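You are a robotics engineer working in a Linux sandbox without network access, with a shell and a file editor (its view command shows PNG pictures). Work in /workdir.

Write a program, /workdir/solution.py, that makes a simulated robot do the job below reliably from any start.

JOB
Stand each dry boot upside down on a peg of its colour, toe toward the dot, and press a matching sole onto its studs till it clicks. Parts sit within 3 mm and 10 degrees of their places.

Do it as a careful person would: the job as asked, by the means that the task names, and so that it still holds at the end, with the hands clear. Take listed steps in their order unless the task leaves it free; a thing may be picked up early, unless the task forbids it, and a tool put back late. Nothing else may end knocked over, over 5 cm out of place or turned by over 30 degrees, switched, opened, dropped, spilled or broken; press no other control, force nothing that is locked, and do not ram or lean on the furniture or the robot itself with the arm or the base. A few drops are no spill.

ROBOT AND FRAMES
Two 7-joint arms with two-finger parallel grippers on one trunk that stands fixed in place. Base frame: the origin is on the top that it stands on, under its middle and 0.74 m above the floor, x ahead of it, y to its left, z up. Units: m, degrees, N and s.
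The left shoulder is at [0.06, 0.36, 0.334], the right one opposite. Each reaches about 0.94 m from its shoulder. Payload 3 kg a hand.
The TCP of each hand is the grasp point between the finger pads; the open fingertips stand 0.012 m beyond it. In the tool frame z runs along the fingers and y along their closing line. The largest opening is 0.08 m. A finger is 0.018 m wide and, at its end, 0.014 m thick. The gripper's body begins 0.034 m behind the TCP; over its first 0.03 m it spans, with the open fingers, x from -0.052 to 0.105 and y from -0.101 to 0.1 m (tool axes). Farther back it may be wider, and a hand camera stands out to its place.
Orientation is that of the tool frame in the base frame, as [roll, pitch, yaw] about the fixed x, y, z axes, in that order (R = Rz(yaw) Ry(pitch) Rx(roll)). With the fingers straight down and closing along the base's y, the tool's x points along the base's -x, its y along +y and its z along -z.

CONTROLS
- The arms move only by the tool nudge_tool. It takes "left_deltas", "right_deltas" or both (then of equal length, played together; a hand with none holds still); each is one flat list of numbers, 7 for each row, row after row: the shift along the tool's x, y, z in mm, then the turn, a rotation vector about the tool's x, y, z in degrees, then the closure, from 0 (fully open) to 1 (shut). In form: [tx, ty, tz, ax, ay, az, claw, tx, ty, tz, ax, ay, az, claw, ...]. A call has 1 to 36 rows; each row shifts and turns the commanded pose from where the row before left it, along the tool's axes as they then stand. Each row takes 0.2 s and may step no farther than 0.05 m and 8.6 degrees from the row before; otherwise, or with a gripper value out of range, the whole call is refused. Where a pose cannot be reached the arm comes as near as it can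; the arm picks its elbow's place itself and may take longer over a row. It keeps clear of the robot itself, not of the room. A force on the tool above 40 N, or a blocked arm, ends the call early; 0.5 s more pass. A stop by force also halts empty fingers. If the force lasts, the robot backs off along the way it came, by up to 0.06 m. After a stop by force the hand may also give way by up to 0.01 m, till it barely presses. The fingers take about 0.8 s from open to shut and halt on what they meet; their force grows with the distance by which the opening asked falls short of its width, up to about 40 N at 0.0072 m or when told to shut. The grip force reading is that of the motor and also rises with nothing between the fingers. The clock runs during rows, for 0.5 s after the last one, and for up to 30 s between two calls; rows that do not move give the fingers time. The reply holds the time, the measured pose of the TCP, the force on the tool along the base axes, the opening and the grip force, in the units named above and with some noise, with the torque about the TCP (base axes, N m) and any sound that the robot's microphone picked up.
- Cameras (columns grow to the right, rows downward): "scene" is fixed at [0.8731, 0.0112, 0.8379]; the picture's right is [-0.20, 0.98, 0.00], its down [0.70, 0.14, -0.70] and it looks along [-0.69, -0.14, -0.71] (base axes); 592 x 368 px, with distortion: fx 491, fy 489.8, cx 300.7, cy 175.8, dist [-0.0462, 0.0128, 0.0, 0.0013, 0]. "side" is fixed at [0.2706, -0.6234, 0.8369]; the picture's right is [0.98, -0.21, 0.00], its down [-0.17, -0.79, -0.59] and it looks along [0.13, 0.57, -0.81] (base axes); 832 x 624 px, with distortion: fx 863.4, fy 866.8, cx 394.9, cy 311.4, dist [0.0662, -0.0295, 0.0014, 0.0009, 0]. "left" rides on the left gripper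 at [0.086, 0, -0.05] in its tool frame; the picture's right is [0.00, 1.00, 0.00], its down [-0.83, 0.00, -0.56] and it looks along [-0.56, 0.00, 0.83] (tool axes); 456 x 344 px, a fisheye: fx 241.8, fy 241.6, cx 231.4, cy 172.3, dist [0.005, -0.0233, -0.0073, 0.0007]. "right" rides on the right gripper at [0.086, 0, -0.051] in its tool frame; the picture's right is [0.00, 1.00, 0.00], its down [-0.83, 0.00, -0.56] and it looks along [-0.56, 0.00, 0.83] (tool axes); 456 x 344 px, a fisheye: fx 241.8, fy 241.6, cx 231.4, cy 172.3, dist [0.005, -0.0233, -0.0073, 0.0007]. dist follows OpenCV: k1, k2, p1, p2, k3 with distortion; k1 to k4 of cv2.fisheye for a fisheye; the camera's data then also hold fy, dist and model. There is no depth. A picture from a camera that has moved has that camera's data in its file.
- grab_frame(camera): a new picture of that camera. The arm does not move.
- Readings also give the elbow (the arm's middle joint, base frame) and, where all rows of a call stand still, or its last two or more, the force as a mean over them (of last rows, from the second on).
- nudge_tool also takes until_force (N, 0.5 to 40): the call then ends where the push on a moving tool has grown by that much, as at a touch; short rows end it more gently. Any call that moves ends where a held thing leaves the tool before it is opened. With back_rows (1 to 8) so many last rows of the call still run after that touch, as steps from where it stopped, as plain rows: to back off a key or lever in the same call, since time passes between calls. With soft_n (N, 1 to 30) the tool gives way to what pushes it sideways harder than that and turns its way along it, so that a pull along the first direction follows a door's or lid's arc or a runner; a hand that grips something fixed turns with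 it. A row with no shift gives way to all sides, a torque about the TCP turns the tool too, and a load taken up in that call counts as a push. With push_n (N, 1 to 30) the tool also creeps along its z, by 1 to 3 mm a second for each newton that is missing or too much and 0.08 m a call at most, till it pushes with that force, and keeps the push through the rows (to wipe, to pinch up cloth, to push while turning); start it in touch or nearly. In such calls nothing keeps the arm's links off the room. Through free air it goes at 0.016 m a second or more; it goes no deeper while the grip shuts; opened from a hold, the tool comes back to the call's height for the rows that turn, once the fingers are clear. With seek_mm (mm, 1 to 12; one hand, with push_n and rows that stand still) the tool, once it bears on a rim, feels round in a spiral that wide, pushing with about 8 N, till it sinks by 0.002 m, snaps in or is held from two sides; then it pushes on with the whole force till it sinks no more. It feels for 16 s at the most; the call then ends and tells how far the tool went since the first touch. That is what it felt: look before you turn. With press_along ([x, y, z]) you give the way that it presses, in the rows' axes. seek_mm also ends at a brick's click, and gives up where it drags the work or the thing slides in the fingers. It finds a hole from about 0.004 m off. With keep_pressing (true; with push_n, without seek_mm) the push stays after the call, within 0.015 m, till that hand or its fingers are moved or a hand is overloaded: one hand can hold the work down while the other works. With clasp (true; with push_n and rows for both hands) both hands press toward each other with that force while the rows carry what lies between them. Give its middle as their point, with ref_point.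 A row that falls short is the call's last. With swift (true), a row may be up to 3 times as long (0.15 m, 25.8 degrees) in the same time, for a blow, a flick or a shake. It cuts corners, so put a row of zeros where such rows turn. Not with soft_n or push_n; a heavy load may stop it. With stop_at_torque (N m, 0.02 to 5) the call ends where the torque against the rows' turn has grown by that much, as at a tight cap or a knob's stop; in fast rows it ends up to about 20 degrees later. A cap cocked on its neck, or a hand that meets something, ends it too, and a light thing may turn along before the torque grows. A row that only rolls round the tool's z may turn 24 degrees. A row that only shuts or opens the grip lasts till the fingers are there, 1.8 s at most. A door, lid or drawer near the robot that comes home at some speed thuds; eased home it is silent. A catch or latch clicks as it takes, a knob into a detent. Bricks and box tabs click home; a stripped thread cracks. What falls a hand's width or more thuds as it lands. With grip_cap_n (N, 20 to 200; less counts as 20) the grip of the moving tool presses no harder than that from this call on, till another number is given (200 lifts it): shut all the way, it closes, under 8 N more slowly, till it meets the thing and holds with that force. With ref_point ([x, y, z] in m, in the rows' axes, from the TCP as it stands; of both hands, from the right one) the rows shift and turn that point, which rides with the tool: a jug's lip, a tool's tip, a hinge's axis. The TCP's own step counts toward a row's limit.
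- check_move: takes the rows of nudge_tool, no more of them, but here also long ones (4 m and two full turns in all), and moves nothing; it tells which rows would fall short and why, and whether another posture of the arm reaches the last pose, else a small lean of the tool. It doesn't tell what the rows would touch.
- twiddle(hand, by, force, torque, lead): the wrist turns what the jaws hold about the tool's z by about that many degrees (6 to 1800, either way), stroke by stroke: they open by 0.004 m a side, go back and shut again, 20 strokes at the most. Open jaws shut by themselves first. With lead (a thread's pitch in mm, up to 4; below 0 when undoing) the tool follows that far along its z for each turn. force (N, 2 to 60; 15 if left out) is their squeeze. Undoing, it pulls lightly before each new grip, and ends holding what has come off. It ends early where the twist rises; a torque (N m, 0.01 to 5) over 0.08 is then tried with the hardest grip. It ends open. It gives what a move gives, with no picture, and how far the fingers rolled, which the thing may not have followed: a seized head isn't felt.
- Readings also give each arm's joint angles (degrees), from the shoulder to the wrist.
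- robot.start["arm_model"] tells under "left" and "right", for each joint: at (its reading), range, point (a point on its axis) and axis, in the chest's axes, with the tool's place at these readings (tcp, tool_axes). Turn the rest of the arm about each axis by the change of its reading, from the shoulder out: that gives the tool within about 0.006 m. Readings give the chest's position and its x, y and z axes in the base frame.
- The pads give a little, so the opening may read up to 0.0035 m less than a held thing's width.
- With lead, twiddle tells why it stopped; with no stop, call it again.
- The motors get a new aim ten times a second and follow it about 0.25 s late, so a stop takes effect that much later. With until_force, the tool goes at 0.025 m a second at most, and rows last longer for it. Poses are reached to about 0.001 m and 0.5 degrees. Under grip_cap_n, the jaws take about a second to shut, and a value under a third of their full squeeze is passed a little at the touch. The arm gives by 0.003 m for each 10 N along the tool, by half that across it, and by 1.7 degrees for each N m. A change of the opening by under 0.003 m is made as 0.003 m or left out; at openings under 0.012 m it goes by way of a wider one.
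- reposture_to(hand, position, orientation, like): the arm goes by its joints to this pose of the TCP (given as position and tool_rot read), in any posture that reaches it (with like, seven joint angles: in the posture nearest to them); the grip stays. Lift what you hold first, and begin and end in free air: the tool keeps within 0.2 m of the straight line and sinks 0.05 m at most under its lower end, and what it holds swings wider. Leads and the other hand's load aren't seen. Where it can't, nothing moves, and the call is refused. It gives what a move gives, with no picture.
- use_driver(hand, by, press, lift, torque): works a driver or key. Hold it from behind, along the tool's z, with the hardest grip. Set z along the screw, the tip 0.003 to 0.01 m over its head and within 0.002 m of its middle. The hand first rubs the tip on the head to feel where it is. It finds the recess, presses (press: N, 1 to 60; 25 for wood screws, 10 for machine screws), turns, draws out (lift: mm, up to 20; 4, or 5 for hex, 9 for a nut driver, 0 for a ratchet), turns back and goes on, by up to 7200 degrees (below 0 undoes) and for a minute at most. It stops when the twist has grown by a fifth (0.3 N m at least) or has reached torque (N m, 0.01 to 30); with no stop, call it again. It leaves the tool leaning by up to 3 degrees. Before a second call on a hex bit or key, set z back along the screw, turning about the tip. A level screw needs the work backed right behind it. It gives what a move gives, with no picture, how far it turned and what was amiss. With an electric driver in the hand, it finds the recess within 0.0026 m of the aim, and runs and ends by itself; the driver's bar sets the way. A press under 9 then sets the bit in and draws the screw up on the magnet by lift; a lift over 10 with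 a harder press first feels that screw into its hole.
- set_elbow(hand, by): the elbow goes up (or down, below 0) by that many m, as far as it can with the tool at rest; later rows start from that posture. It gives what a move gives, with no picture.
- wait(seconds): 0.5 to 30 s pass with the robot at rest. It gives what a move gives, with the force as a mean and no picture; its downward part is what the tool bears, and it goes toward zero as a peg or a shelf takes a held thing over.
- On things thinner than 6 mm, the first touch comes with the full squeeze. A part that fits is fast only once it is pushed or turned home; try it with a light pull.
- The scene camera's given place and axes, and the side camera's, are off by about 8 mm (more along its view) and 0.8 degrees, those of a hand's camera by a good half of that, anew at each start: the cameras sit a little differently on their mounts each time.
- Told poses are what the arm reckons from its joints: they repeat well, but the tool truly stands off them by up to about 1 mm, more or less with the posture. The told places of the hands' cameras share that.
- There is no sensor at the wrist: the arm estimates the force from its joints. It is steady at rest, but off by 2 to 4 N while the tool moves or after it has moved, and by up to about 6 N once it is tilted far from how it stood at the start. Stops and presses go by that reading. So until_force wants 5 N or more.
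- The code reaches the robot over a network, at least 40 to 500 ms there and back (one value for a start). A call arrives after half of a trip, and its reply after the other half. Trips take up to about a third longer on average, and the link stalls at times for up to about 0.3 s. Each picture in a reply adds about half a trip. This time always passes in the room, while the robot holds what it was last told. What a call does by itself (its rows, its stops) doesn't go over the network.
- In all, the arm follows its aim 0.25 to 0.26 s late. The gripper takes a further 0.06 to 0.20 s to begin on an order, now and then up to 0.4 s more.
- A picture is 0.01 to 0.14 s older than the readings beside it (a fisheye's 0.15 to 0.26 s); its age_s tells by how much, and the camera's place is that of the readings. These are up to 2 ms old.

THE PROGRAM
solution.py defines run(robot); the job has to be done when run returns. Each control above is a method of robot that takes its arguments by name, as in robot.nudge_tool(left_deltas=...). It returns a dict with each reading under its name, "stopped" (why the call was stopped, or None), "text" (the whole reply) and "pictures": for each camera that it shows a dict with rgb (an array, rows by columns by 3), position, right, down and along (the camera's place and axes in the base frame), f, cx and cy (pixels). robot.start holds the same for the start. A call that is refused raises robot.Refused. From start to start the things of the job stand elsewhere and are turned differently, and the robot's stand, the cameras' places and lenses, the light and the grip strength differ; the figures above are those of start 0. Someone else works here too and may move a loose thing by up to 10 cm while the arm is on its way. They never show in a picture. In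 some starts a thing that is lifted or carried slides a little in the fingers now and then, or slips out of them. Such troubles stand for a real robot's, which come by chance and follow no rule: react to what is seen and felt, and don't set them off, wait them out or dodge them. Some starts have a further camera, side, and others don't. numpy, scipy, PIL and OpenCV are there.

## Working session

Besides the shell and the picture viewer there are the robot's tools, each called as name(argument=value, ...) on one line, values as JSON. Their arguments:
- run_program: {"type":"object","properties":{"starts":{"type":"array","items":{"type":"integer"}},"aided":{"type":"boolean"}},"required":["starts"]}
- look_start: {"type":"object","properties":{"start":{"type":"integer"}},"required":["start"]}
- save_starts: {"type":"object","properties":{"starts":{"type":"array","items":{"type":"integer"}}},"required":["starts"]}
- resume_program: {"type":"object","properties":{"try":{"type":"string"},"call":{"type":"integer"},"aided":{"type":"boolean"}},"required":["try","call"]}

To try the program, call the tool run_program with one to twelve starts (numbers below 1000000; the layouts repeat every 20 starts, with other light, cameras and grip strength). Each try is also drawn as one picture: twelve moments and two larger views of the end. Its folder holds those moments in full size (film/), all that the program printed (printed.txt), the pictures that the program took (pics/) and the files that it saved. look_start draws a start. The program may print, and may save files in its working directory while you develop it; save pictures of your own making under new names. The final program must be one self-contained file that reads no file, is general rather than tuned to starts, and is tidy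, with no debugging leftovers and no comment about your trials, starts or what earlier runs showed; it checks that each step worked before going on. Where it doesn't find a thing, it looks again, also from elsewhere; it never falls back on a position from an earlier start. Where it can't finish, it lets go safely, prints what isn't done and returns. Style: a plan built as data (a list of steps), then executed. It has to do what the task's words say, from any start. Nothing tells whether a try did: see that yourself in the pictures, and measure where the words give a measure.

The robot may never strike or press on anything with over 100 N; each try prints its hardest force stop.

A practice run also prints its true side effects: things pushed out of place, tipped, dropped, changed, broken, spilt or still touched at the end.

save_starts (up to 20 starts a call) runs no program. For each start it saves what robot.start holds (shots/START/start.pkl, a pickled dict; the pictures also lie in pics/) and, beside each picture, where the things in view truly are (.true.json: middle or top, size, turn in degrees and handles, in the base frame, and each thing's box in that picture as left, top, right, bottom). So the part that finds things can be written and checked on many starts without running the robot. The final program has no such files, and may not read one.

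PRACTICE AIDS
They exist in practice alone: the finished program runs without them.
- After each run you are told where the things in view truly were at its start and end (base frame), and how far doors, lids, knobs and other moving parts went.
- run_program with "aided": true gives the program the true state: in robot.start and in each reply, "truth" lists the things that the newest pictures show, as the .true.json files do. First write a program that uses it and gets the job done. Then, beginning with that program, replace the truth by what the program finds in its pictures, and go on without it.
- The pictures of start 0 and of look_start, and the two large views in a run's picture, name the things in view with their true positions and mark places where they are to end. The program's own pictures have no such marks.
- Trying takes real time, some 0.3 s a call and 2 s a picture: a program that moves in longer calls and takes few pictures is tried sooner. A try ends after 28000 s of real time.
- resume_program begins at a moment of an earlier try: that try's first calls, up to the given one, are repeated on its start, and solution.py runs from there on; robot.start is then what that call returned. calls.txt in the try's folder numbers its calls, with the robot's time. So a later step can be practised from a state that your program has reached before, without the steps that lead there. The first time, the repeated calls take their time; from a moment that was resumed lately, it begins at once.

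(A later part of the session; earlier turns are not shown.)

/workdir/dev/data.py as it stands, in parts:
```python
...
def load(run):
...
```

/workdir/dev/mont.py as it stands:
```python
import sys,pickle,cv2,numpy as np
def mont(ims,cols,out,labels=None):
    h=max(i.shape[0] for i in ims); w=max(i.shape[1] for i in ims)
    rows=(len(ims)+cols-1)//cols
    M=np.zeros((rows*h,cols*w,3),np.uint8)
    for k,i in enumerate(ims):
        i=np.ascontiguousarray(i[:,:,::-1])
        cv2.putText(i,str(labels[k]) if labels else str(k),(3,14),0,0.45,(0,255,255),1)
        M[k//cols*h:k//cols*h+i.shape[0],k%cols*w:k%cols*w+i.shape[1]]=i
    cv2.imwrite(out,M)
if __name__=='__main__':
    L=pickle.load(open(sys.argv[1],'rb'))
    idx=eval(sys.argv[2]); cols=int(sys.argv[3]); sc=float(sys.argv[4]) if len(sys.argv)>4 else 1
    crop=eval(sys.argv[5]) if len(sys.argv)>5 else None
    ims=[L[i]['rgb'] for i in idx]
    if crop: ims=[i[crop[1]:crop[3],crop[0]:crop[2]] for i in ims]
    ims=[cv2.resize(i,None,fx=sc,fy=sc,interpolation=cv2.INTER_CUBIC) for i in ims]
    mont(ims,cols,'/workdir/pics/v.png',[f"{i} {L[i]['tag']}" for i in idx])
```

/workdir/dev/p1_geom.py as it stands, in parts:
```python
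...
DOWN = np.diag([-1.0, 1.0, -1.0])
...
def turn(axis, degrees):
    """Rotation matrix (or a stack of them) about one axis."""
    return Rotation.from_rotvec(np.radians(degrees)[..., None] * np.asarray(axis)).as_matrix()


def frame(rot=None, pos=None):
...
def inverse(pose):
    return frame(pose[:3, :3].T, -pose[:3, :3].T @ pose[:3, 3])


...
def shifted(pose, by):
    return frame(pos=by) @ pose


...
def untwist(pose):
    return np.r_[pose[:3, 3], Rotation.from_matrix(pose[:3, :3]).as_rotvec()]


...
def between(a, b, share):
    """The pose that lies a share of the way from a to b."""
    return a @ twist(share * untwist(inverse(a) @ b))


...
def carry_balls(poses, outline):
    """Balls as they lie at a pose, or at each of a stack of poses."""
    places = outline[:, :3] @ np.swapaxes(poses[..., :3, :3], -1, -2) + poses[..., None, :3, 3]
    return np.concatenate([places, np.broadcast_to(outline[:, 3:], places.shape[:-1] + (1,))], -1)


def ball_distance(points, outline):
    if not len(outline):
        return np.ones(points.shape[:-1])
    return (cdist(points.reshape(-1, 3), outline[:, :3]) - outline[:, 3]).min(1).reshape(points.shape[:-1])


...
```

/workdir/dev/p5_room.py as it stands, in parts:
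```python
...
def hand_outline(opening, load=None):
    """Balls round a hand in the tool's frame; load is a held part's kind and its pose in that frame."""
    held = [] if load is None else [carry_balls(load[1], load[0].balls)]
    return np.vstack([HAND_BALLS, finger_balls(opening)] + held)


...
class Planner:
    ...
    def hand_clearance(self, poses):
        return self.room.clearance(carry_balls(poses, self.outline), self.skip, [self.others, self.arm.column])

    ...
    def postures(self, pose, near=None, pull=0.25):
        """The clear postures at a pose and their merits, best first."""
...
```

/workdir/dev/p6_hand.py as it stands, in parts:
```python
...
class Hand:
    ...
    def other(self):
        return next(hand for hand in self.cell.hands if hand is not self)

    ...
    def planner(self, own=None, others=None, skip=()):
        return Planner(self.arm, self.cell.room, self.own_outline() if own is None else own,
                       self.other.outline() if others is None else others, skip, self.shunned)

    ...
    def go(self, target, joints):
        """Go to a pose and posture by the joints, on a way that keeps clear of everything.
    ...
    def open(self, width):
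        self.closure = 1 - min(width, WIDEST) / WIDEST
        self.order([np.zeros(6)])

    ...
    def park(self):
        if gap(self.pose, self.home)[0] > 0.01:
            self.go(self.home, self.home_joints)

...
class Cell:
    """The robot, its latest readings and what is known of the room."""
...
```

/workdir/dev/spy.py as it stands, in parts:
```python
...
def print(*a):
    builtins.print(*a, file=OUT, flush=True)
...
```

```bash
cd /workdir; cat > dev/truth.py <<'E'
import json,glob
def things(n):
    d={}
    for f in glob.glob(f'/workdir/shots/{n}/pics/000_*.true.json'):
        for t in json.load(open(f))['things']: d[(t['name'],)+tuple(t.get('centre',t.get('top')))]=t
    return list(d.values())
if __name__=='__main__':
    for n in range(20):
        T=things(n)
        print(n,len(T),' | '.join(f"{t['name'].split()[1]} {t['centre'][0]:.3f} {t['centre'][1]:.3f} y{t['yaw']:.0f} t{t['tilt']}" for t in T if 'sole' in t['name']))
    print({t['name'] for n in range(20) for t in things(n)})
E
python3 dev/truth.py; ls runs; cat dev/r4.py
```

```text
0 8 black 0.119 0.052 y-173 t0 | black 0.406 -0.088 y121 t0 | brown 0.343 0.250 y-23 t0 | brown 0.123 -0.217 y94 t0
1 11 black 0.416 -0.067 y148 t0 | black 0.266 -0.184 y47 t21 | brown 0.216 -0.063 y69 t0 | brown 0.199 -0.316 y-83 t0
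2 9 black 0.404 0.117 y-130 t0 | black 0.384 0.028 y132 t20 | brown 0.115 0.124 y-96 t0 | brown 0.426 -0.187 y85 t0
3 8 black 0.112 -0.011 y113 t0 | black 0.109 0.097 y-45 t0 | brown 0.278 0.356 y80 t0 | brown 0.331 0.093 y-152 t0
4 10 black 0.345 0.107 y29 t0 | black 0.414 -0.212 y-37 t0 | brown 0.371 0.007 y8 t0 | brown 0.276 -0.243 y132 t0
5 10 black 0.431 0.278 y-159 t0 | black 0.420 -0.017 y76 t0 | brown 0.516 0.139 y162 t0 | brown 0.485 -0.057 y40 t23
6 10 black 0.330 0.344 y127 t0 | black 0.204 -0.063 y-122 t0 | brown 0.389 0.404 y-31 t0 | brown 0.413 0.028 y130 t0
7 11 black 0.311 -0.167 y81 t0 | black 0.123 -0.152 y-126 t0 | brown 0.313 -0.069 y-123 t0 | brown 0.203 -0.421 y-110 t0
8 10 black 0.171 0.157 y-152 t0 | black 0.460 -0.167 y-160 t0 | brown 0.362 0.299 y36 t0 | brown 0.457 -0.004 y107 t0
9 8 black 0.355 0.067 y-157 t0 | black 0.163 -0.073 y-50 t0 | brown 0.174 0.156 y-139 t0 | brown 0.374 -0.027 y-44 t0
10 9 black 0.283 -0.019 y80 t0 | black 0.192 -0.275 y-169 t0 | brown 0.091 0.151 y9 t0 | brown 0.270 0.090 y38 t0
11 10 black 0.310 0.369 y-99 t0 | black 0.431 -0.189 y-150 t27 | brown 0.236 0.175 y16 t0 | brown 0.387 0.007 y21 t0
12 10 black 0.433 -0.044 y-82 t19 | black 0.419 0.041 y72 t0 | brown 0.458 0.229 y-149 t0 | brown 0.147 -0.214 y26 t0
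13 8 black 0.221 0.227 y109 t0 | black 0.107 -0.195 y167 t0 | brown 0.360 0.034 y-104 t0 | brown 0.421 -0.126 y166 t0
14 8 black 0.397 0.057 y-105 t0 | black 0.381 -0.097 y-43 t24 | brown 0.413 0.125 y-170 t0 | brown 0.112 -0.163 y106 t0
15 8 black 0.416 0.210 y0 t0 | black 0.289 -0.354 y144 t0 | brown 0.143 -0.157 y10 t0 | brown 0.123 0.014 y162 t0
16 8 black 0.100 0.235 y124 t0 | black 0.415 0.021 y110 t0 | brown 0.390 0.169 y-138 t19 | brown 0.148 0.038 y102 t0
17 10 black 0.405 0.036 y144 t0 | black 0.324 -0.053 y-131 t0 | brown 0.358 0.247 y-163 t0 | brown 0.120 -0.174 y142 t0
18 11 black 0.185 -0.134 y44 t0 | black 0.414 -0.162 y180 t0 | brown 0.454 0.152 y126 t0 | brown 0.471 -0.281 y-72 t0
19 8 black 0.336 0.341 y-144 t0 | black 0.131 0.103 y-5 t0 | brown 0.418 0.011 y140 t0 | brown 0.127 0.009 y-96 t0
{'large black sole', 'peg block', 'clay doughnut', 'dry pink boot', 'dry blue boot', 'small work board', 'small brown sole'}
002_start1
003_start0
004_start5
005_start5
006_start5
007_start5
008_start5
009_start5
010_start0
010_start1
010_start10
010_start13
010_start16
010_start7
011_start4
011_start6
012_start6
013_start6
014_start0
014_start1
014_start2
014_start3
014_start5
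014_start7
014_start8
014_start9
exec(open('/workdir/dev/data.py').read())
rows=[]
for f in sorted(glob.glob('runs/014*/log.pkl')):
    D=pickle.load(open(f,'rb')); cell=Cell(type('R',(),{'start':D['start']})())
    last=D['start']
    for name,kw,r in D['calls']:
        if name=='reposture_to':
            h=cell.hands[HANDS.index(kw['hand'])]
            rows.append(dict(run=f[9:16],hand=h.name,a=np.array(last[h.name+'_joint angles']),b=np.array(kw['like']),ok=r is not None,stop=r and r['stopped'],got=r and np.array(r[h.name+'_joint angles']),
                 loaded=last[h.name+'_grasp_force']>5,op=last[h.name+'_opening'],oq=np.array(last[h.other.name+'_joint angles']),t=last['t']))
        if r and name!='grab_frame': last=r
pickle.dump(rows,open('dev/rep.pkl','wb'))
def feats(r,q):
    h=cell.hands[HANDS.index(r['hand'])]; arm=h.arm
    P=arm.reach(q); L=arm.outline(q); H=carry_balls(P,hand_outline(r['op'])); A=np.vstack([L[7:],H])
    d=lambda B,C:(ball_distance(B[:,:3],C)-B[:,3]).min()
    pole=lambda B:(np.minimum(np.minimum(rod_distance(B[:,:3],[-0.005,0,0.1],[-0.16,0,0.8],0.027),box_distance(B[:,:3],[-0.027,0,0.093],[0.104,0.029,0.014])),np.maximum(np.hypot(B[:,0],B[:,1])-0.051,B[:,2]-0.08))-B[:,3]).min()
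    return np.array([d(H,arm.column),d(L[7:],arm.column),d(np.vstack([L[13:],H]),L[:7]),d(H,h.other.arm.column),d(L,h.other.arm.column),d(A,h.other.arm.outline(r['oq'])),pole(H),pole(L)])*1000,P
print('hand-col link-col self | hand-ocol link-ocol oarm | hand-pole link-pole')
seen=set()
for r in rows:
    if (not r['ok'] and np.abs(r['a']-r['b']).max()<25) or r['stop']:
        key=(r['run'],r['hand'],tuple((r['b']/15).round()))
        if key in seen: continue
        seen.add(key); F,P=feats(r,r['b']); G,_=feats(r,r['got'] if r['stop'] else r['a'])
        print(r['run'],r['hand'][0],int(r['t']),'L' if r['loaded'] else '-','STOP' if r['stop'] else '',r['b'].round().astype(int),P[:3,3].round(2),F.round().astype(int),G.round().astype(int))
A=np.array([feats(r,r['got'])[0] for r in rows if r['ok'] and not r['stop']])
print('accepted: lowest',np.sort(A,0)[:8].round().T)
```

```bash
cd /workdir; python3 dev/r4.py; grep -h "check_move" -r dev/*.py dev/bak/*.py | head; ls dev dev/bak
```

```text
hand-col link-col self | hand-ocol link-ocol oarm | hand-pole link-pole
start0/ r 481 -  [  82    4  -34  167 -157  -13 -155] [ 0.13 -0.22  0.08] [ 13  58  44 408 448 381 100 162] [ 63  90  57 404 479 371 106 189]
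start0/ r 481 -  [  79    0  -38  166 -153  -10 -143] [ 0.17 -0.19  0.09] [ 36  76  50 412 468 379 109 172] [ 63  90  57 404 479 371 106 189]
start0/ r 483 -  [  54    5  -17  162 -156  -16 -153] [ 0.18 -0.21  0.09] [ 45  91  90 419 481 388 137 192] [ 45  77  49 416 465 373 100 175]
start0/ r 486 -  [  64    4  -27  163 -155  -15 -153] [ 0.18 -0.2   0.09] [ 45  89  77 419 482 387 134 191] [ 46  88  63 419 482 385 130 189]
start0/ r 601 -  [  76    1  -26  167 -145  -13 -138] [ 0.12 -0.17  0.09] [ 26  75  61 388 437 359  71 149] [ 62  88  55 350 426 318  59 162]
start0/ r 602 -  [  73    0  -23  167 -142  -13 -134] [ 0.12 -0.16  0.09] [ 36  79  60 387 436 356  66 153] [ 48  83  60 382 434 353  72 156]
start0/ r 602 -  [  51    8  -10  162 -147  -19 -151] [ 0.14 -0.19  0.08] [ 30  94  96 394 459 369  97 163] [ 48  83  60 382 434 353  72 156]
start0/ r 602 -  [  61    4  -15  165 -143  -16 -140] [ 0.13 -0.17  0.09] [ 35  88  83 389 446 361  68 149] [ 48  83  60 382 434 353  72 156]
start0/ r 602 -  [  66    1  -17  166 -141  -14 -135] [ 0.12 -0.16  0.09] [ 41  86  71 387 440 357  68 153] [ 48  83  60 382 434 353  72 156]
start0/ r 666 -  [  45    5   38  167  157  -14 -195] [ 0.12 -0.21  0.08] [ 29  62  43 420 353 291 116  92] [ 50  73  69 426 348 283 105 102]
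start0/ r 667 -  [  74    6   15  165  154  -15 -187] [ 0.12 -0.2   0.08] [ 36  71  73 408 329 268 103  70] [ 44  67  62 422 351 287 110  97]
start0/ r 669 -  [  67    6   20  166  152  -15 -185] [ 0.12 -0.2   0.08] [ 39  70  71 411 332 270 107  76] [ 41  69  65 415 335 273 107  81]
start0/ r 673 -  [ -26   37   57  155  158  -27 -113] [ 0.16 -0.23  0.07] [ 31 111  86 438 480 422 158 202] [ 42 131 106 447 444 383 160 192]
start0/ r 675 -  [ -25   36   58  155  155  -27 -112] [ 0.17 -0.23  0.07] [ 38 112  87 439 472 413 157 201] [ 43 114  88 440 464 405 156 200]
start0/ r 729 -  [ 103    7  -50  166 -156  -15 -191] [ 0.13 -0.21  0.08] [ 11  68  36 414 426 362  92 147] [ 70  91  60 340 409 311  54 144]
start0/ r 733 -  [  54    9  -16  165 -150  -16 -178] [ 0.14 -0.22  0.07] [ 34  76  80 410 481 387 106 181] [ 43  74  73 399 444 374  87 159]
start0/ r 810 -  [  37   17    0  161 -150  -17    3] [ 0.14 -0.22  0.05] [ 29  86  98 403 478 390 101 183] [ 77 112  88 348 435 304  93 185]
start0/ r 811 -  [  44   12   -6  162 -145  -18    2] [ 0.14 -0.2   0.07] [ 43  93  99 390 467 370  93 173] [ 56 100  94 378 455 348  90 163]
start0/ l 839 -  [  60   35   20  118    7   31 -105] [ 0.14 -0.22  0.05] [403 247 220  29  86  41 101 124] [406 256 210 167 199 113 198 198]
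start0/ r 860 -  [ -24   20   60  167 -101  -12  -50] [ 0.13 -0.07  0.11] [116  48  13 304 413 267  47 152] [ 72  59  40 350 425 316  60 150]
start0/ r 863 -  [-44  32  72 166 -83  -9 -44] [ 0.2  -0.03  0.15] [158  62   1 328 426 276 105 179] [116  60  26 303 413 266  46 152]
start0/ r 863 -  [-34  27  66 166 -96 -10 -43] [ 0.16 -0.05  0.13] [138  57  10 304 414 259  74 161] [116  60  26 303 413 266  46 152]
start0/ r 863 -  [ -29   24   63  165 -102  -10  -43] [ 0.15 -0.06  0.12] [129  57  17 301 412 260  61 156] [116  60  26 303 413 266  46 152]
start0/ r 863 - STOP [ -64   14  113  156 -144  -26   11] [ 0.13 -0.07  0.19] [116 151  81 303 419 243  97 205] [116  60  26 304 414 266  46 154]
start0/ l 899 -  [ 60  35  20 118   7  31  75] [ 0.14 -0.22  0.05] [403 247 220  29  85  40 101 123] [425 252 215  87 137  63 148 163]
start0/ r 1161 -  [  44    5   -9  163 -147  -19 -156] [ 0.16 -0.19  0.09] [ 35  91  91 412 477 383 113 186] [ 44  80  56 394 467 355  89 171]
start0/ r 1171 -  [132 -66 -61 167 -43  98  29] [ 0.12 -0.18  0.21] [ 59 131   0 359 345 268  95 130] [106 120  49 337 360 272 103 147]
start0/ r 1230 -  [   7    9   66  166  155  -15 -123] [ 0.13 -0.21  0.08] [ 10  68  21 414 368 307  92 123] [ 54  97  45 429 380 311 144 161]
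start0/ r 1230 -  [   5    3   65  166  145  -15 -112] [ 0.19 -0.21  0.09] [ 26  81  32 417 375 310 109 142] [ 54  97  45 429 380 311 144 161]
start0/ r 1233 -  [-30  28  71 163 151 -20 -91] [ 0.15 -0.23  0.07] [ 11  80  37 437 445 382 147 191] [ 41  83  36 432 406 343 138 147]
start0/ r 1233 -  [-22  21  70 164 148 -19 -93] [ 0.16 -0.23  0.07] [ 31  81  36 435 424 361 143 163] [ 41  83  36 432 406 343 138 147]
start0/ r 1291 -  [  66    6   18  165  154  -13 -192] [ 0.12 -0.2   0.07] [ 36  71  71 410 338 276 109  81] [ 43  67  55 427 366 303 116 114]
start0/ r 1291 -  [  57    5   24  166  155  -12 -191] [ 0.13 -0.2   0.08] [ 40  69  64 417 352 289 112  97] [ 43  67  55 427 366 303 116 114]
start0/ r 1317 - STOP [105 -14 -29 169 158 -21  37] [ 0.13 -0.2   0.13] [ 41  62  25 412 378 310  97 127] [ 62  86  18 402 363 297 131 140]
start1/ r 687 -  [  38    3  -38  169 -159  -13 -161] [ 0.2  -0.32  0.08] [ 14  48  30 537 550 478 223 196] [ 66  92  73 523 539 489 254 192]
start1/ r 687 -  [  28    1  -30  167 -150   -8 -150] [ 0.25 -0.31  0.08] [ 31  72  59 515 544 485 216 192] [ 66  92  73 523 539 489 254 192]
start1/ r 704 -  [  62   23   -1  158  138  -28 -175] [ 0.23 -0.29  0.07] [ 37 115 126 474 381 312 170 118] [ 58 127 134 488 394 328 192 135]
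start7/ r 439 -  [ -60   11   85  164  153  -20 -129] [ 0.23 -0.31  0.1 ] [ 11  81  21 522 531 465 233 234] [ 80 119  60 575 564 487 311 228]
start7/ r 440 -  [ -59   10   82  164  149  -18 -125] [ 0.25 -0.32  0.09] [ 26  89  28 534 539 473 252 233] [ 43  99  36 546 547 481 270 232]
start7/ r 440 -  [ -76   28   72  159  156  -26 -101] [ 0.24 -0.33  0.09] [ 35 102  55 567 588 522 264 252] [ 43  99  36 546 547 481 270 232]
start7/ l 455 -  [ 35  58  51  89 -46  58  99] [ 0.23 -0.31  0.1 ] [522 231 218  11  80  17 233 175] [508 240 218 141 163  99 257 192]
start7/ r 640 -  [ -44    4   39  167  155  -13 -201] [ 0.21 -0.42  0.08] [ 17  59  40 623 555 512 311 218] [ 56  82  72 651 547 502 343 207]
start7/ r 640 -  [ -39    3   33  167  150  -11 -194] [ 0.23 -0.43  0.08] [ 36  70  56 637 551 507 328 212] [ 56  82  72 651 547 502 343 207]
accepted: lowest [[ 20.  20.  20.  20.  20.  21.  37.  38.]
 [ 43.  55.  59.  59.  60.  60.  60.  60.]
 [ 16.  16.  16.  17.  17.  18.  20.  22.]
 [ 42.  42.  45.  45.  48.  49.  50.  51.]
 [ 58.  92.  98.  98.  99.  99.  99. 101.]
 [ 26.  28.  36.  36.  37.  38.  38.  38.]
 [ 11.  13.  19.  20.  23.  24.  28.  29.]
 [  8.  33.  34.  37.  41.  42.  46.  47.]]
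    r=robot.check_move(right_deltas=[200,-100,200,0,0,0,0]); print({k:v for k,v in r.items() if k not in('truth',)})
    r=robot.check_move(right_deltas=[300,200,200,0,0,0,0]); print(r['text'])
    r=robot.check_move(right_deltas=[20,0,20,0,0,0,0]); print(r['text'])
    rows=b.rows(Bh,H@GB,step=0.008); print(b.r.check_move(**{Bh+'_deltas':[float(x) for r in rows for x in r]})['text'])
            elif name != 'check_move':
dev:
a1.py
a2.py
a3.py
a4.py
a5.py
a6.py
a7.py
a8.py
bak
build.sh
c1.py
c2.py
c3.py
c4.py
c5.py
c6.py
cal10.pkl
cal5.pkl
corr3.npy
corr5.pkl
data.py
devrun.py
e1.py
e2.py
e3.py
e4.py
e5.py
e6.py
e7.py
f1.py
f2.py
f3.py
fake.py
lib0.py
lib1.py
lib2.py
m5.py
mont.py
old_p3.py
old_p4.py
p10_job.py
p1_geom.py
p2_arm.py
p3_see.py
p4_fit.py
p5_room.py
p6_hand.py
p7_find.py
p8_parts.py
p9_grip.py
pose_black0.pkl
pose_black1.pkl
pose_blue0.pkl
pose_blue1.pkl
pose_brown0.pkl
pose_brown1.pkl
pose_pink0.pkl
pose_pink1.pkl
r1.py
r2.py
r3.py
r4.py
rep.pkl
shapes.pkl
spy.py
t1.py
truth.py
vis0.py
z1.py

dev/bak:
p10_job.py
p1_geom.py
p2_arm.py
p3_see.py
p4_fit.py
p5_room.py
p6_hand.py
p7_find.py
p8_parts.py
p9_grip.py
```

```bash
cd /workdir; cp solution.py dev/bak/solution_014.py; cat > dev/x1.py <<'E'

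import pickle
def TRACE(*a): pass
def run(robot):
    cell = Cell(robot); out = []
    rng = np.random.default_rng(1)
    L, R = cell.hands
    for hand in (R, L):
        hand.open(0.03)
    for hand in (R, L):
        hand.other.park()
        for yaw in (0, 90, -90, 180, 45, -135):
            for (x, y) in ((0.22, -0.15), (0.30,-0.33)):
                if hand is L and y < -0.2: continue
                base = frame(turn(Z, yaw) @ DOWN, [x, y, 0.14])
                q = hand.planner().postures(base, hand.joints, 0.05)[0]
                if not len(q): continue
                try: hand.go(base, q[0])
                except Trouble as e:
                    print('no', hand.name, yaw, e); continue
                for k in range(14):
                    ang = math.atan2(y + 0.36, x - 0.06) + rng.uniform(-0.2, 0.7); rad = rng.uniform(0.11, 0.23)
                    t = frame(turn(Z, yaw + rng.uniform(-20, 20)) @ DOWN, [0.06 + rad * math.cos(ang), -0.36 + rad * math.sin(ang), 0.014])
                    if k % 2: t[:3, :3] = turn([-math.sin(ang), math.cos(ang), 0], rng.uniform(0, 25)) @ t[:3, :3]
                    poses = [between(hand.pose, t, s) for s in np.linspace(0, 1, 13)]
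                    rows = [np.r_[untwist(inverse(a) @ b) * np.repeat([1000, 180 / math.pi], 3), hand.closure] for a, b in zip(poses, poses[1:])]
                    r = robot.check_move(**{hand.name + '_deltas': [float(v) for row in rows for v in row]})
                    out.append(dict(hand=hand.name, q=hand.joints, oq=hand.other.joints, poses=poses, r={k: v for k, v in r.items() if k not in ('truth', 'pictures')}))
    pickle.dump(dict(start={k: v for k, v in robot.start.items() if k != 'text'}, out=out), open('x1.pkl', 'wb'))
E
cd dev; cat p1_geom.py p2_arm.py p3_see.py p4_fit.py p5_room.py p6_hand.py x1.py > ../solution.py
```

```text
(no output)
```

run_program(starts=[0], aided=true)

```text
start 0: the program ran to its end; ended at 101 s after 195 calls; force stops 0; side effects: none; picture: runs/015_start0/film.png
truly, at the start (base frame, m): dry blue boot middle [0.222, -0.254, 0.02], turned 17.0 degrees; dry blue boot middle [0.316, 0.088, 0.02], turned -120.0 degrees; dry pink boot middle [0.318, -0.186, 0.018], turned 66.0 degrees; dry pink boot middle [0.228, 0.153, 0.018], turned 106.0 degrees; large black sole middle [0.119, 0.052, 0.006], turned -173.0 degrees; large black sole middle [0.406, -0.088, 0.006], turned 121.0 degrees; small brown sole middle [0.343, 0.25, 0.006], turned -23.0 degrees; small brown sole middle [0.123, -0.217, 0.006], turned 94.0 degrees
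truly, at the end (base frame, m): dry blue boot middle [0.222, -0.254, 0.02], turned 17.0 degrees; dry blue boot middle [0.316, 0.088, 0.02], turned -120.0 degrees; dry pink boot middle [0.318, -0.186, 0.018], turned 66.0 degrees; dry pink boot middle [0.228, 0.153, 0.018], turned 106.0 degrees; large black sole middle [0.119, 0.052, 0.006], turned -173.0 degrees; large black sole middle [0.406, -0.088, 0.006], turned 121.0 degrees; small brown sole middle [0.343, 0.25, 0.006], turned -23.0 degrees; small brown sole middle [0.123, -0.217, 0.006], turned 94.0 degrees; peg block middle [0.227, -0.05, 0.04], turned 90.0 degrees; small work board middle [0.275, -0.05, 0.005], turned 90.0 degrees
```

```bash
cd /workdir; cat > dev/x1a.py <<'E'
exec(open('/workdir/dev/data.py').read())
import re
D=pickle.load(open('runs/015_start0/x1.pkl','rb')); cell=Cell(type('R',(),{'start':D['start']})())
seen=set()
for o in D['out'][:12]: print(o['r'])
for o in D['out']:
    k=re.sub(r'[-\d.]+','#',o['r']['text'])
    if k not in seen: seen.add(k); print('>>',o['r']['text'])
E
python3 dev/x1a.py | cut -c1-600
```

```text
{'stopped': None, 'text': 'every row is in reach', 'every row is in reach': ''}
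{'stopped': None, 'text': "right hand would fall short: row 6, 7, 8, 9, 10, 11, 12 (row 6: the arm would meet the robot's body; short by 0.008 m and 1.0 degrees; no clear posture reaches the last pose from here; it does with the tool turned by [-15.0, 1.0, 4.0] degrees about the base axes)", 'right hand would fall short': "row 6, 7, 8, 9, 10, 11, 12 (row 6: the arm would meet the robot's body; short by 0.008 m and 1.0 degrees; no clear posture reaches the last pose from here; it does with the tool turned by [-15.0, 1.0, 4.0] degrees about the base axes)"}
{'stopped': None, 'text': "right hand would fall short: row 7, 8, 9, 10, 11, 12 (row 7: the arm would meet the robot's body; short by 0.008 m and 1.0 degrees; no clear posture reaches the last pose from here; it does with the tool turned by [-14.0, 5.0, 0.0] degrees about the base axes)", 'right hand would fall short': "row 7, 8, 9, 10, 11, 12 (row 7: the arm would meet the robot's body; short by 0.008 m and 1.0 degrees; no clear posture reaches the last pose from here; it does with the tool turned by [-14.0, 5.0, 0.0] degrees about the base axes)"}
{'stopped': None, 'text': 'right hand would fall short: row 11, 12 (row 11: joint 1, 6 at its end (1 is at the shoulder); short by 0.016 m and 2.0 degrees; another posture of the arm reaches the last pose)', 'right hand would fall short': 'row 11, 12 (row 11: joint 1, 6 at its end (1 is at the shoulder); short by 0.016 m and 2.0 degrees; another posture of the arm reaches the last pose)'}
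{'stopped': None, 'text': "right hand would fall short: row 6, 7, 8, 9, 10, 11, 12 (row 6: the arm would meet the robot's body; short by 0.009 m and 1.0 degrees; no clear posture reaches the last pose from here; it does with the tool turned by [-15.0, 26.0, 0.0] degrees about the base axes)", 'right hand would fall short': "row 6, 7, 8, 9, 10, 11, 12 (row 6: the arm would meet the robot's body; short by 0.009 m and 1.0 degrees; no clear posture reaches the last pose from here; it does with the tool turned by [-15.0, 26.0, 0.0] degrees about the base axes)"}
{'stopped': None, 'text': "right hand would fall short: row 6, 7, 8, 9, 10, 11, 12 (row 6: the arm would meet the robot's body; short by 0.007 m and 1.0 degrees; no clear posture reaches the last pose from here; it does with the tool turned by [-17.0, 25.0, 3.0] degrees about the base axes)", 'right hand would fall short': "row 6, 7, 8, 9, 10, 11, 12 (row 6: the arm would meet the robot's body; short by 0.007 m and 1.0 degrees; no clear posture reaches the last pose from here; it does with the tool turned by [-17.0, 25.0, 3.0] degrees about the base axes)"}
{'stopped': None, 'text': "right hand would fall short: row 6, 7, 8, 9, 10, 11, 12 (row 6: the arm would meet the robot's body; short by 0.009 m and 1.0 degrees; no clear posture reaches the last pose from here; it does with the tool turned by [-10.0, 28.0, 0.0] degrees about the base axes)", 'right hand would fall short': "row 6, 7, 8, 9, 10, 11, 12 (row 6: the arm would meet the robot's body; short by 0.009 m and 1.0 degrees; no clear posture reaches the last pose from here; it does with the tool turned by [-10.0, 28.0, 0.0] degrees about the base axes)"}
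{'stopped': None, 'text': 'right hand would fall short: row 11, 12 (row 11: joint 1, 6 at its end (1 is at the shoulder); short by 0.016 m and 1.0 degrees; another posture of the arm reaches the last pose)', 'right hand would fall short': 'row 11, 12 (row 11: joint 1, 6 at its end (1 is at the shoulder); short by 0.016 m and 1.0 degrees; another posture of the arm reaches the last pose)'}
{'stopped': None, 'text': 'every row is in reach', 'every row is in reach': ''}
{'stopped': None, 'text': "right hand would fall short: row 11, 12 (row 11: the arm would meet the robot's body; short by 0.009 m and 1.0 degrees; no clear posture reaches the last pose from here; it does with the tool turned by [-12.0, 8.0, 3.0] degrees about the base axes)", 'right hand would fall short': "row 11, 12 (row 11: the arm would meet the robot's body; short by 0.009 m and 1.0 degrees; no clear posture reaches the last pose from here; it does with the tool turned by [-12.0, 8.0, 3.0] degrees about the base axes)"}
{'stopped': None, 'text': "right hand would fall short: row 4, 5, 6, 7, 8, 9, 10, 11, 12 (row 4: the arm would meet the robot's body; short by 0.006 m and 0.0 degrees; no clear posture reaches the last pose from here)", 'right hand would fall short': "row 4, 5, 6, 7, 8, 9, 10, 11, 12 (row 4: the arm would meet the robot's body; short by 0.006 m and 0.0 degrees; no clear posture reaches the last pose from here)"}
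{'stopped': None, 'text': "right hand would fall short: row 6, 7, 8, 9, 10, 11, 12 (row 6: the arm would meet the robot's body; short by 0.015 m and 2.0 degrees; no clear posture reaches the last pose from here)", 'right hand would fall short': "row 6, 7, 8, 9, 10, 11, 12 (row 6: the arm would meet the robot's body; short by 0.015 m and 2.0 degrees; no clear posture reaches the last pose from here)"}
>> every row is in reach
>> right hand would fall short: row 6, 7, 8, 9, 10, 11, 12 (row 6: the arm would meet the robot's body; short by 0.008 m and 1.0 degrees; no clear posture reaches the last pose from here; it does with the tool turned by [-15.0, 1.0, 4.0] degrees about the base axes)
>> right hand would fall short: row 7, 8, 9, 10, 11, 12 (row 7: the arm would meet the robot's body; short by 0.008 m and 1.0 degrees; no clear posture reaches the last pose from here; it does with the tool turned by [-14.0, 5.0, 0.0] degrees about the base axes)
>> right hand would fall short: row 11, 12 (row 11: joint 1, 6 at its end (1 is at the shoulder); short by 0.016 m and 2.0 degrees; another posture of the arm reaches the last pose)
>> right hand would fall short: row 11, 12 (row 11: the arm would meet the robot's body; short by 0.009 m and 1.0 degrees; no clear posture reaches the last pose from here; it does with the tool turned by [-12.0, 8.0, 3.0] degrees about the base axes)
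>> right hand would fall short: row 4, 5, 6, 7, 8, 9, 10, 11, 12 (row 4: the arm would meet the robot's body; short by 0.006 m and 0.0 degrees; no clear posture reaches the last pose from here)
>> right hand would fall short: row 6, 7, 8, 9, 10, 11, 12 (row 6: the arm would meet the robot's body; short by 0.015 m and 2.0 degrees; no clear posture reaches the last pose from here)
>> right hand would fall short: row 5, 6, 7, 8, 9, 10, 11, 12 (row 5: the arm would meet the robot's body; short by 0.01 m and 1.0 degrees; no clear posture reaches the last pose from here)
>> right hand would fall short: row 8, 9, 10, 11, 12 (row 8: the arm would meet the robot's body; short by 0.013 m and 1.0 degrees; no clear posture reaches the last pose from here; it does with the tool turned by [-15.0, -3.0, 0.0] degrees about the base axes)
>> right hand would fall short: row 11, 12 (row 11: joint 1 at its end (1 is at the shoulder); short by 0.009 m and 1.0 degrees; another posture of the arm reaches the last pose)
>> right hand would fall short: row 11, 12 (row 11: joint 1, 3 at its end (1 is at the shoulder); short by 0.013 m and 1.0 degrees; no clear posture reaches the last pose from here; it does with the tool turned by [-2.0, 15.0, 0.0] degrees about the base axes)
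>> right hand would fall short: row 4, 5, 6, 7, 8, 9, 10, 11, 12 (row 4: the arm would meet the robot's body; short by 0.006 m and 0.0 degrees; no clear posture reaches the last pose from here; it does with the tool turned by [-30.0, 5.0, 1.0] degrees about the base axes)
>> right hand would fall short: row 10, 11, 12 (row 10: joint 1 at its end (1 is at the shoulder); short by 0.007 m and 0.0 degrees; no clear posture reaches the last pose from here; it does with the tool turned by [-2.0, 15.0, 0.0] degrees about the base axes)
>> right hand would fall short: row 10, 11, 12 (row 10: joint 3 at its end (1 is at the shoulder); short by 0.003 m and 0.0 degrees; another posture of the arm reaches the last pose)
>> right hand would fall short: row 7, 10, 11, 12 (row 7: the arm would meet the robot's body; short by 0.008 m and 1.0 degrees; no clear posture reaches the last pose from here; it does with the tool turned by [-15.0, 4.0, 0.0] degrees about the base axes)
>> right hand would fall short: row 12 (row 12: the arm would meet the robot's body; short by 0.004 m and 0.0 degrees; no clear posture reaches the last pose from here; it does with the tool turned by [-14.0, 3.0, 3.0] degrees about the base axes)
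>> right hand would fall short: row 7, 9, 10, 11, 12 (row 7: the arm would meet the robot's body; short by 0.012 m and 0.0 degrees; no clear posture reaches the last pose from here)
>> right hand would fall short: row 9, 10, 11, 12 (row 9: joint 1 at its end (1 is at the shoulder); short by 0.006 m and 0.0 degrees; another posture of the arm reaches the last pose)
>> right hand would fall short: row 7, 8, 9, 10, 11, 12 (row 7: the arm would meet the robot's body; short by 0.015 m and 1.0 degrees; no clear posture reaches the last pose from here)
>> right hand would fall short: row 9, 10, 11, 12 (row 9: joint 1, 4 at its end (1 is at the shoulder); short by 0.013 m and 1.0 degrees; no clear posture reaches the last pose from here; it does with the tool turned by [-5.0, 14.0, 0.0] degrees about the base axes)
>> right hand would fall short: row 8, 9, 10, 11, 12 (row 8: joint 1, 6 at its end (1 is at the shoulder); short by 0.009 m and 1.0 degrees; another posture of the arm reaches the last pose)
>> right hand would fall short: row 9, 10, 11, 12 (row 9: joint 1, 4 at its end (1 is at the shoulder); short by 0.008 m and 0.0 degrees; another posture of the arm reaches the last pose)
>> right hand would fall short: row 9, 10, 11, 12 (row 9: the arm would meet the robot's body; short by 0.013 m and 1.0 degrees; no clear posture reaches the last pose from here)
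>> right hand would fall short: row 10, 11, 12 (row 10: joint 1, 4 at its end (1 is at the shoulder); short by 0.009 m and 0.0 degrees; no clear posture reaches the last pose from here; it does with the tool turned by [-19.0, 23.0, 2.0] degrees about the base axes)
>> right hand would fall short: row 9, 10, 11 (row 9: joint 1, 4 at its end (1 is at the shoulder); short by 0.006 m and 0.0 degrees; another posture of the arm reaches the last pose)
>> right hand would fall short: row 8, 9, 10, 11, 12 (row 8: joint 1, 4 at its end (1 is at the shoulder); short by 0.005 m and 0.0 degrees; no clear posture reaches the last pose from here)
>> right hand would fall short: row 10, 11, 12 (row 10: the arm would meet the robot's body; short by 0.01 m and 1.0 degrees; no clear posture reaches the last pose from here; it does with the tool turned by [-24.0, 17.0, 5.0] degrees about the base axes)
>> left hand would fall short: row 6, 7, 8, 9, 10, 11, 12 (row 6: the arm would meet the robot's body; short by 0.014 m and 1.0 degrees; no clear posture reaches the last pose from here)
>> left hand would fall short: row 10, 11, 12 (row 10: the arm would meet the robot's body; short by 0.014 m and 0.0 degrees; no clear posture reaches the last pose from here; it does with the tool turned by [-30.0, 0.0, 0.0] degrees about the base axes)
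>> left hand would fall short: row 11, 12 (row 11: the arm would meet the robot's body; short by 0.013 m and 1.0 degrees; no clear posture reaches the last pose from here; it does with the tool turned by [-15.0, 3.0, 0.0] degrees about the base axes)
>> left hand would fall short: row 9, 10, 11, 12 (row 9: the arm would meet the robot's body; short by 0.017 m and 0.0 degrees; no clear posture reaches the last pose from here; it does with the tool turned by [-30.0, -2.0, 0.0] degrees about the base axes)
>> left hand would fall short: row 7, 8, 9, 10, 11, 12 (row 7: the arm would meet the robot's body; short by 0.011 m and 1.0 degrees; no clear posture reaches the last pose from here)
>> left hand would fall short: row 5, 6, 7, 8, 9, 10, 11, 12 (row 5: the arm would meet the robot's body; short by 0.006 m and 0.0 degrees; no clear posture reaches the last pose from here)
>> left hand would fall short: row 12 (row 12: the arm would meet the robot's body; short by 0.013 m and 2.0 degrees; no clear posture reaches the last pose from here; it does with the tool turned by [-14.0, 5.0, 0.0] degrees about the base axes)
>> left hand would fall short: row 7, 8, 9, 10, 11, 12 (row 7: the arm would meet the robot's body; short by 0.008 m and 1.0 degrees; no clear posture reaches the last pose from here; it does with the tool turned by [-30.0, 5.0, 0.0] degrees about the base axes)
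>> left hand would fall short: row 7, 8, 9, 10, 11, 12 (row 7: the arm would meet the other arm; short by 0.015 m and 1.0 degrees; no clear posture reaches the last pose from here)
>> left hand would fall short: row 8, 9, 10, 11, 12 (row 8: the arm would meet the robot's body; short by 0.006 m and 0.0 degrees; no clear posture reaches the last pose from here)
>> left hand would fall short: row 8, 9, 10, 11, 12 (row 8: the arm would meet the other arm; short by 0.014 m and 1.0 degrees; no clear posture reaches the last pose from here)
>> left hand would fall short: row 9, 10, 11, 12 (row 9: the arm would meet the other arm; short by 0.01 m and 0.0 degrees; no clear posture reaches the last pose from here; it does with the tool turned by [-20.0, 23.0, 0.0] degrees about the base axes)
>> left hand would fall short: row 6, 7, 8, 9, 10, 11, 12 (row 6: the arm would meet the robot's body; short by 0.011 m and 1.0 degrees; no clear posture reaches the last pose from here; it does with the tool turned by [-30.0, 2.0, 0.0] degrees about the base axes)
>> left hand would fall short: row 8, 9, 10, 11, 12 (row 8: the arm would meet the robot's body; short by 0.008 m and 0.0 degrees; no clear posture reaches the last pose from here; it does with the tool turned by [-30.0, 0.0, 0.0] degrees about the base axes)
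>> left hand would fall short: row 9, 10, 11, 12 (row 9: the arm would meet the robot's body; short by 0.015 m and 1.0 degrees; another posture of the arm reaches the last pose)
>> left hand would fall short: row 8, 9, 10, 11, 12 (row 8: the arm would meet the other arm; short by 0.016 m and 0.0 degrees; no clear posture reaches the last pose from here; it does with the tool turned by [-15.0, -1.0, 0.0] degrees about the base axes)
>> left hand would fall short: row 7, 8, 9, 10, 11, 12 (row 7: the arm would meet the other arm; short by 0.013 m and 1.0 degrees; no clear posture reaches the last pose from here; it does with the tool turned by [-30.0, -5.0, 0.0] degrees about the base axes)
```

```bash
cd /workdir; cat > dev/x1a.py <<'E'
exec(open('/workdir/dev/data.py').read())
import re
D=pickle.load(open('runs/015_start0/x1.pkl','rb')); cell=Cell(type('R',(),{'start':D['start']})())
col=cell.hands[1].arm.column; own=hand_outline(0.03)
rows=[]
for o in D['out']:
    t=o['r']['text']; m=re.search(r'\(row (\d+): ([^;]*); short by ([\d.]+)',t)
    H=carry_balls(np.array(o['poses']),own); dd=(cdist(H[...,:3].reshape(-1,3),col[:,:3]).reshape(13,len(own),-1)-col[:,3]-H[...,3:])
    d=dd.min((1,2))
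    if not m: rows.append((o['hand'],'ok',d.min()*1000,None)); continue
    k=int(m[1])
    if 'meet' in m[2]:
        i,j=np.unravel_index(dd[k].argmin(),dd[k].shape)
        rows.append((o['hand'],m[2][-5:],d[k-1]*1000,(d[k]*1000,float(m[3])*1000,i,j,round(H[k,i,2],2))))
for r in rows:
    if r[1]!='ok': print(r[0][0],r[1],round(r[2]),np.round(r[3],2).tolist(),end=' | ')
print(); print(sorted(round(r[2]) for r in rows if r[1]=='ok'))
E
python3 dev/x1a.py
```

```text
r  body 37 [35.72, 8.0, 28.0, 1.0, 0.15] | r  body 42 [39.23, 8.0, 28.0, 0.0, 0.13] | r  body 39 [33.22, 9.0, 28.0, 0.0, 0.14] | r  body 34 [29.3, 7.0, 28.0, 1.0, 0.15] | r  body 35 [28.22, 9.0, 28.0, 0.0, 0.14] | r  body 34 [29.86, 9.0, 28.0, 8.0, 0.11] | r  body 32 [21.59, 6.0, 28.0, 1.0, 0.16] | r  body 25 [17.63, 15.0, 28.0, 1.0, 0.16] | r  body 30 [23.2, 10.0, 28.0, 1.0, 0.15] | r  body 38 [32.36, 6.0, 28.0, 0.0, 0.14] | r  body 46 [40.64, 13.0, 8.0, 8.0, 0.11] | r  body 50 [44.39, 3.0, 8.0, 0.0, 0.14] | r  body 40 [34.31, 12.0, 8.0, 0.0, 0.12] | r  body 44 [35.34, 11.0, 15.0, 1.0, 0.17] | r  body 43 [32.07, 12.0, 15.0, 1.0, 0.17] | r  body 45 [38.68, 6.0, 8.0, 0.0, 0.13] | r  body 46 [39.93, 6.0, 8.0, 0.0, 0.13] | r  body 45 [41.24, 9.0, 8.0, 0.0, 0.12] | r  body 44 [37.08, 12.0, 0.0, 8.0, 0.11] | r  body 50 [41.83, 6.0, 9.0, 1.0, 0.17] | r  body 43 [37.17, 8.0, 0.0, 0.0, 0.13] | r  body 41 [32.94, 11.0, 0.0, 8.0, 0.11] | r  body 46 [39.75, 15.0, 0.0, 0.0, 0.14] | r  body 42 [33.6, 11.0, 9.0, 1.0, 0.16] | r  body 45 [38.68, 8.0, 0.0, 0.0, 0.14] | r  body 42 [36.23, 11.0, 9.0, 0.0, 0.14] | r  body 40 [33.71, 11.0, 0.0, 8.0, 0.12] | r  body 55 [48.83, 8.0, 25.0, 2.0, 0.19] | r  body 45 [35.73, 4.0, 8.0, 5.0, 0.09] | r  body 27 [16.36, 14.0, 19.0, 5.0, 0.07] | r  body 40 [29.8, 12.0, 25.0, 2.0, 0.19] |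 r  body 23 [21.07, 13.0, 25.0, 0.0, 0.15] | r  body 38 [30.08, 12.0, 28.0, 0.0, 0.12] | r  body 41 [33.18, 4.0, 28.0, 0.0, 0.13] | r  body 37 [30.05, 15.0, 28.0, 0.0, 0.12] | r  body 33 [22.51, 15.0, 28.0, 0.0, 0.13] | r  body 49 [33.73, 4.0, 28.0, 1.0, 0.16] | r  body 34 [25.49, 14.0, 28.0, 0.0, 0.12] | r  body 21 [12.32, 13.0, 24.0, 1.0, 0.17] | r  body 28 [18.18, 5.0, 24.0, 2.0, 0.19] | r  body 29 [22.29, 10.0, 24.0, 1.0, 0.17] | r  body 42 [33.94, 4.0, 52.0, 5.0, 0.03] | l  body 48 [34.44, 14.0, 0.0, 0.0, 0.13] | l  body 41 [30.52, 14.0, 0.0, 5.0, 0.09] | l  body 46 [32.41, 16.0, 9.0, 1.0, 0.15] | l  body 40 [32.05, 13.0, 0.0, 5.0, 0.09] | l  body 41 [32.11, 17.0, 0.0, 8.0, 0.1] | l  body 48 [36.63, 11.0, 9.0, 0.0, 0.14] | l  body 56 [39.61, 6.0, 9.0, 1.0, 0.16] | l  body 35 [25.31, 13.0, 0.0, 5.0, 0.07] | l  body 40 [30.46, 9.0, 28.0, 8.0, 0.1] | l  body 52 [40.52, 8.0, 0.0, 0.0, 0.14] | l r arm 47 [34.71, 15.0, 9.0, 0.0, 0.14] | l  body 45 [33.13, 17.0, 0.0, 0.0, 0.12] | l  body 37 [28.58, 8.0, 28.0, 5.0, 0.09] | l  body 41 [33.16, 9.0, 28.0, 8.0, 0.11] | l  body 46 [36.12, 6.0, 28.0, 0.0, 0.13] | l  body 47 [35.95, 8.0, 28.0, 0.0, 0.13] | l  body 46 [35.77, 6.0, 28.0, 0.0, 0.15] | l  body 45 [36.03, 8.0, 28.0, 0.0, 0.13] | l  body 36 [27.01, 14.0, 28.0, 8.0, 0.1] | l  body 51 [37.02, 6.0, 28.0, 0.0, 0.14] | l  body 38 [31.08, 14.0, 28.0, 0.0, 0.13] | l  body 32 [23.63, 14.0, 28.0, 5.0, 0.08] | l  body 41 [29.7, 13.0, 28.0, 8.0, 0.11] | l  body 38 [28.88, 16.0, 28.0, 0.0, 0.12] | l  body 19 [12.48, 16.0, 24.0, 0.0, 0.14] | l r arm 32 [19.78, 14.0, 24.0, 1.0, 0.18] | l  body 31 [22.5, 10.0, 19.0, 5.0, 0.07] | l r arm 26 [14.28, 10.0, 24.0, 1.0, 0.17] | l  body 43 [33.07, 12.0, 8.0, 8.0, 0.1] | l  body 41 [35.44, 13.0, 8.0, 8.0, 0.09] | l  body 49 [36.03, 13.0, 8.0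, 0.0, 0.13] | l  body 45 [32.8, 18.0, 8.0, 0.0, 0.13] | l  body 20 [11.83, 10.0, 25.0, 1.0, 0.16] | l  body 46 [32.03, 18.0, 15.0, 1.0, 0.15] | l  body 15 [7.34, 15.0, 25.0, 0.0, 0.15] | l  body 44 [34.38, 16.0, 8.0, 8.0, 0.11] | l  body 33 [26.75, 10.0, 28.0, 5.0, 0.09] | l  body 40 [31.86, 6.0, 28.0, 1.0, 0.15] | l  body 42 [31.64, 10.0, 28.0, 0.0, 0.14] | l  body 38 [33.05, 4.0, 0.0, 5.0, 0.09] | l  body 40 [33.99, 6.0, 28.0, 8.0, 0.1] | l  body 38 [34.98, 12.0, 28.0, 0.0, 0.12] | l  body 43 [34.89, 9.0, 28.0, 0.0, 0.13] | l  body 38 [31.45, 11.0, 28.0, 0.0, 0.15] | l  body 43 [36.88, 8.0, 28.0, 8.0, 0.12] | l  body 43 [34.57, 4.0, 28.0, 1.0, 0.15] | l  body 59 [56.33, 15.0, 28.0, 8.0, 0.11] | l  body 26 [19.61, 16.0, 25.0, 0.0, 0.14] | l r arm 49 [37.44, 16.0, 25.0, 1.0, 0.18] | l r arm 40 [27.83, 10.0, 25.0, 1.0, 0.17] | l r arm 42 [29.81, 16.0, 25.0, 1.0, 0.18] | l r arm 53 [41.95, 13.0, 25.0, 2.0, 0.19] | 
[20, 26, 27, 29, 30, 30, 36, 36, 37, 38, 42, 43, 44, 45, 45, 46, 49, 49, 51, 55, 55, 55, 56, 57, 62, 63, 64, 65, 67, 67, 68, 72, 75, 76, 76, 78, 78, 79, 80, 83, 88, 89, 96, 109, 110, 117]
```

```bash
cd /workdir; cat > dev/x2.py <<'E'

import pickle
def TRACE(*a): pass
def run(robot):
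    cell = Cell(robot); out = []
    rng = np.random.default_rng(1)
    L, R = cell.hands
    for hand in (L, R):
        hand.other.park()
        for n in range(200):
            if sum(o['hand'] == hand.name for o in out) >= (200 if hand is L else 100): break
            ang = rng.uniform(35, 85) if hand is L else rng.uniform(-25, 80)
            yaw = rng.uniform(-180, 180); tilt = rng.uniform(0, 50)
            rad = turn(Z, ang) @ X
            base = frame(turn(np.cross(Z, rad), tilt) @ turn(Z, yaw) @ DOWN, np.array([0.06, -0.36, 0.125]) + 0.25 * rad)
            pl = hand.planner()
            if pl.hand_clearance(base) < 0: base = shifted(base, (0.001 - pl.hand_clearance(base)) * Z)
            f = pl.postures(base, hand.joints, 0.15)
            if not len(f[0]) or f[1][0] < 170: continue
            try:
                w = (0.02, 0.035, 0.055)[n % 3]
                hand.open(w); hand.go(base, f[0][0])
            except Trouble as e:
                continue
            for k in range(8):
                a2 = ang + rng.uniform(-15, 15); rad = turn(Z, a2) @ X
                rot = turn(np.cross(Z, rad), np.clip(tilt + rng.uniform(-15, 15), 0, 55)) @ turn(Z, yaw + rng.uniform(-25, 25)) @ DOWN
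                z = rng.choice([0.012, 0.012, 0.05])
                c = np.array([0.06, -0.36, z])
                rs = np.arange(0.26, 0.05, -0.002)
                H = carry_balls(np.array([frame(rot, c + r * rad) for r in rs]), hand_outline(w))
                d = (ball_distance(H[..., :3], R.arm.column) - H[..., 3]).min(1)
                r0 = rs[np.argmax(d < 0.065)]
                poses = [hand.pose] + [frame(rot, c + (r0 - 0.002 * i) * rad) for i in range(34)]
                rows = [np.r_[untwist(inverse(a) @ b) * np.repeat([1000, 180 / math.pi], 3), hand.closure] for a, b in zip(poses, poses[1:])]
                r = robot.check_move(**{hand.name + '_deltas': [float(v) for row in rows for v in row]})
                out.append(dict(hand=hand.name, q=hand.joints, oq=hand.other.joints, w=hand.opening, poses=poses, text=r['text']))
    pickle.dump(dict(start={k: v for k, v in robot.start.items() if k != 'text'}, out=out), open('x2.pkl', 'wb'))
E
cd dev; cat p1_geom.py p2_arm.py p3_see.py p4_fit.py p5_room.py p6_hand.py x2.py > ../solution.py
```

```text
(no output)
```

run_program(starts=[0], aided=true)

```text
start 0: the program ran to its end; ended at 308 s after 437 calls; force stops 0; side effects: none; picture: runs/016_start0/film.png
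truly, at the start (base frame, m): dry blue boot middle [0.222, -0.254, 0.02], turned 17.0 degrees; dry blue boot middle [0.316, 0.088, 0.02], turned -120.0 degrees; dry pink boot middle [0.318, -0.186, 0.018], turned 66.0 degrees; dry pink boot middle [0.228, 0.153, 0.018], turned 106.0 degrees; large black sole middle [0.119, 0.052, 0.006], turned -173.0 degrees; large black sole middle [0.406, -0.088, 0.006], turned 121.0 degrees; small brown sole middle [0.343, 0.25, 0.006], turned -23.0 degrees; small brown sole middle [0.123, -0.217, 0.006], turned 94.0 degrees
truly, at the end (base frame, m): dry blue boot middle [0.222, -0.254, 0.02], turned 17.0 degrees; dry blue boot middle [0.316, 0.088, 0.02], turned -120.0 degrees; dry pink boot middle [0.318, -0.186, 0.018], turned 66.0 degrees; dry pink boot middle [0.228, 0.153, 0.018], turned 106.0 degrees; large black sole middle [0.119, 0.052, 0.006], turned -173.0 degrees; large black sole middle [0.406, -0.088, 0.006], turned 121.0 degrees; small brown sole middle [0.343, 0.25, 0.006], turned -23.0 degrees; small brown sole middle [0.123, -0.217, 0.006], turned 94.0 degrees; small work board middle [0.275, -0.05, 0.005], turned 90.0 degrees; peg block middle [0.227, -0.05, 0.04], turned 90.0 degrees; clay doughnut middle [0.11, -0.63, 0.009], turned -90.0 degrees
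```

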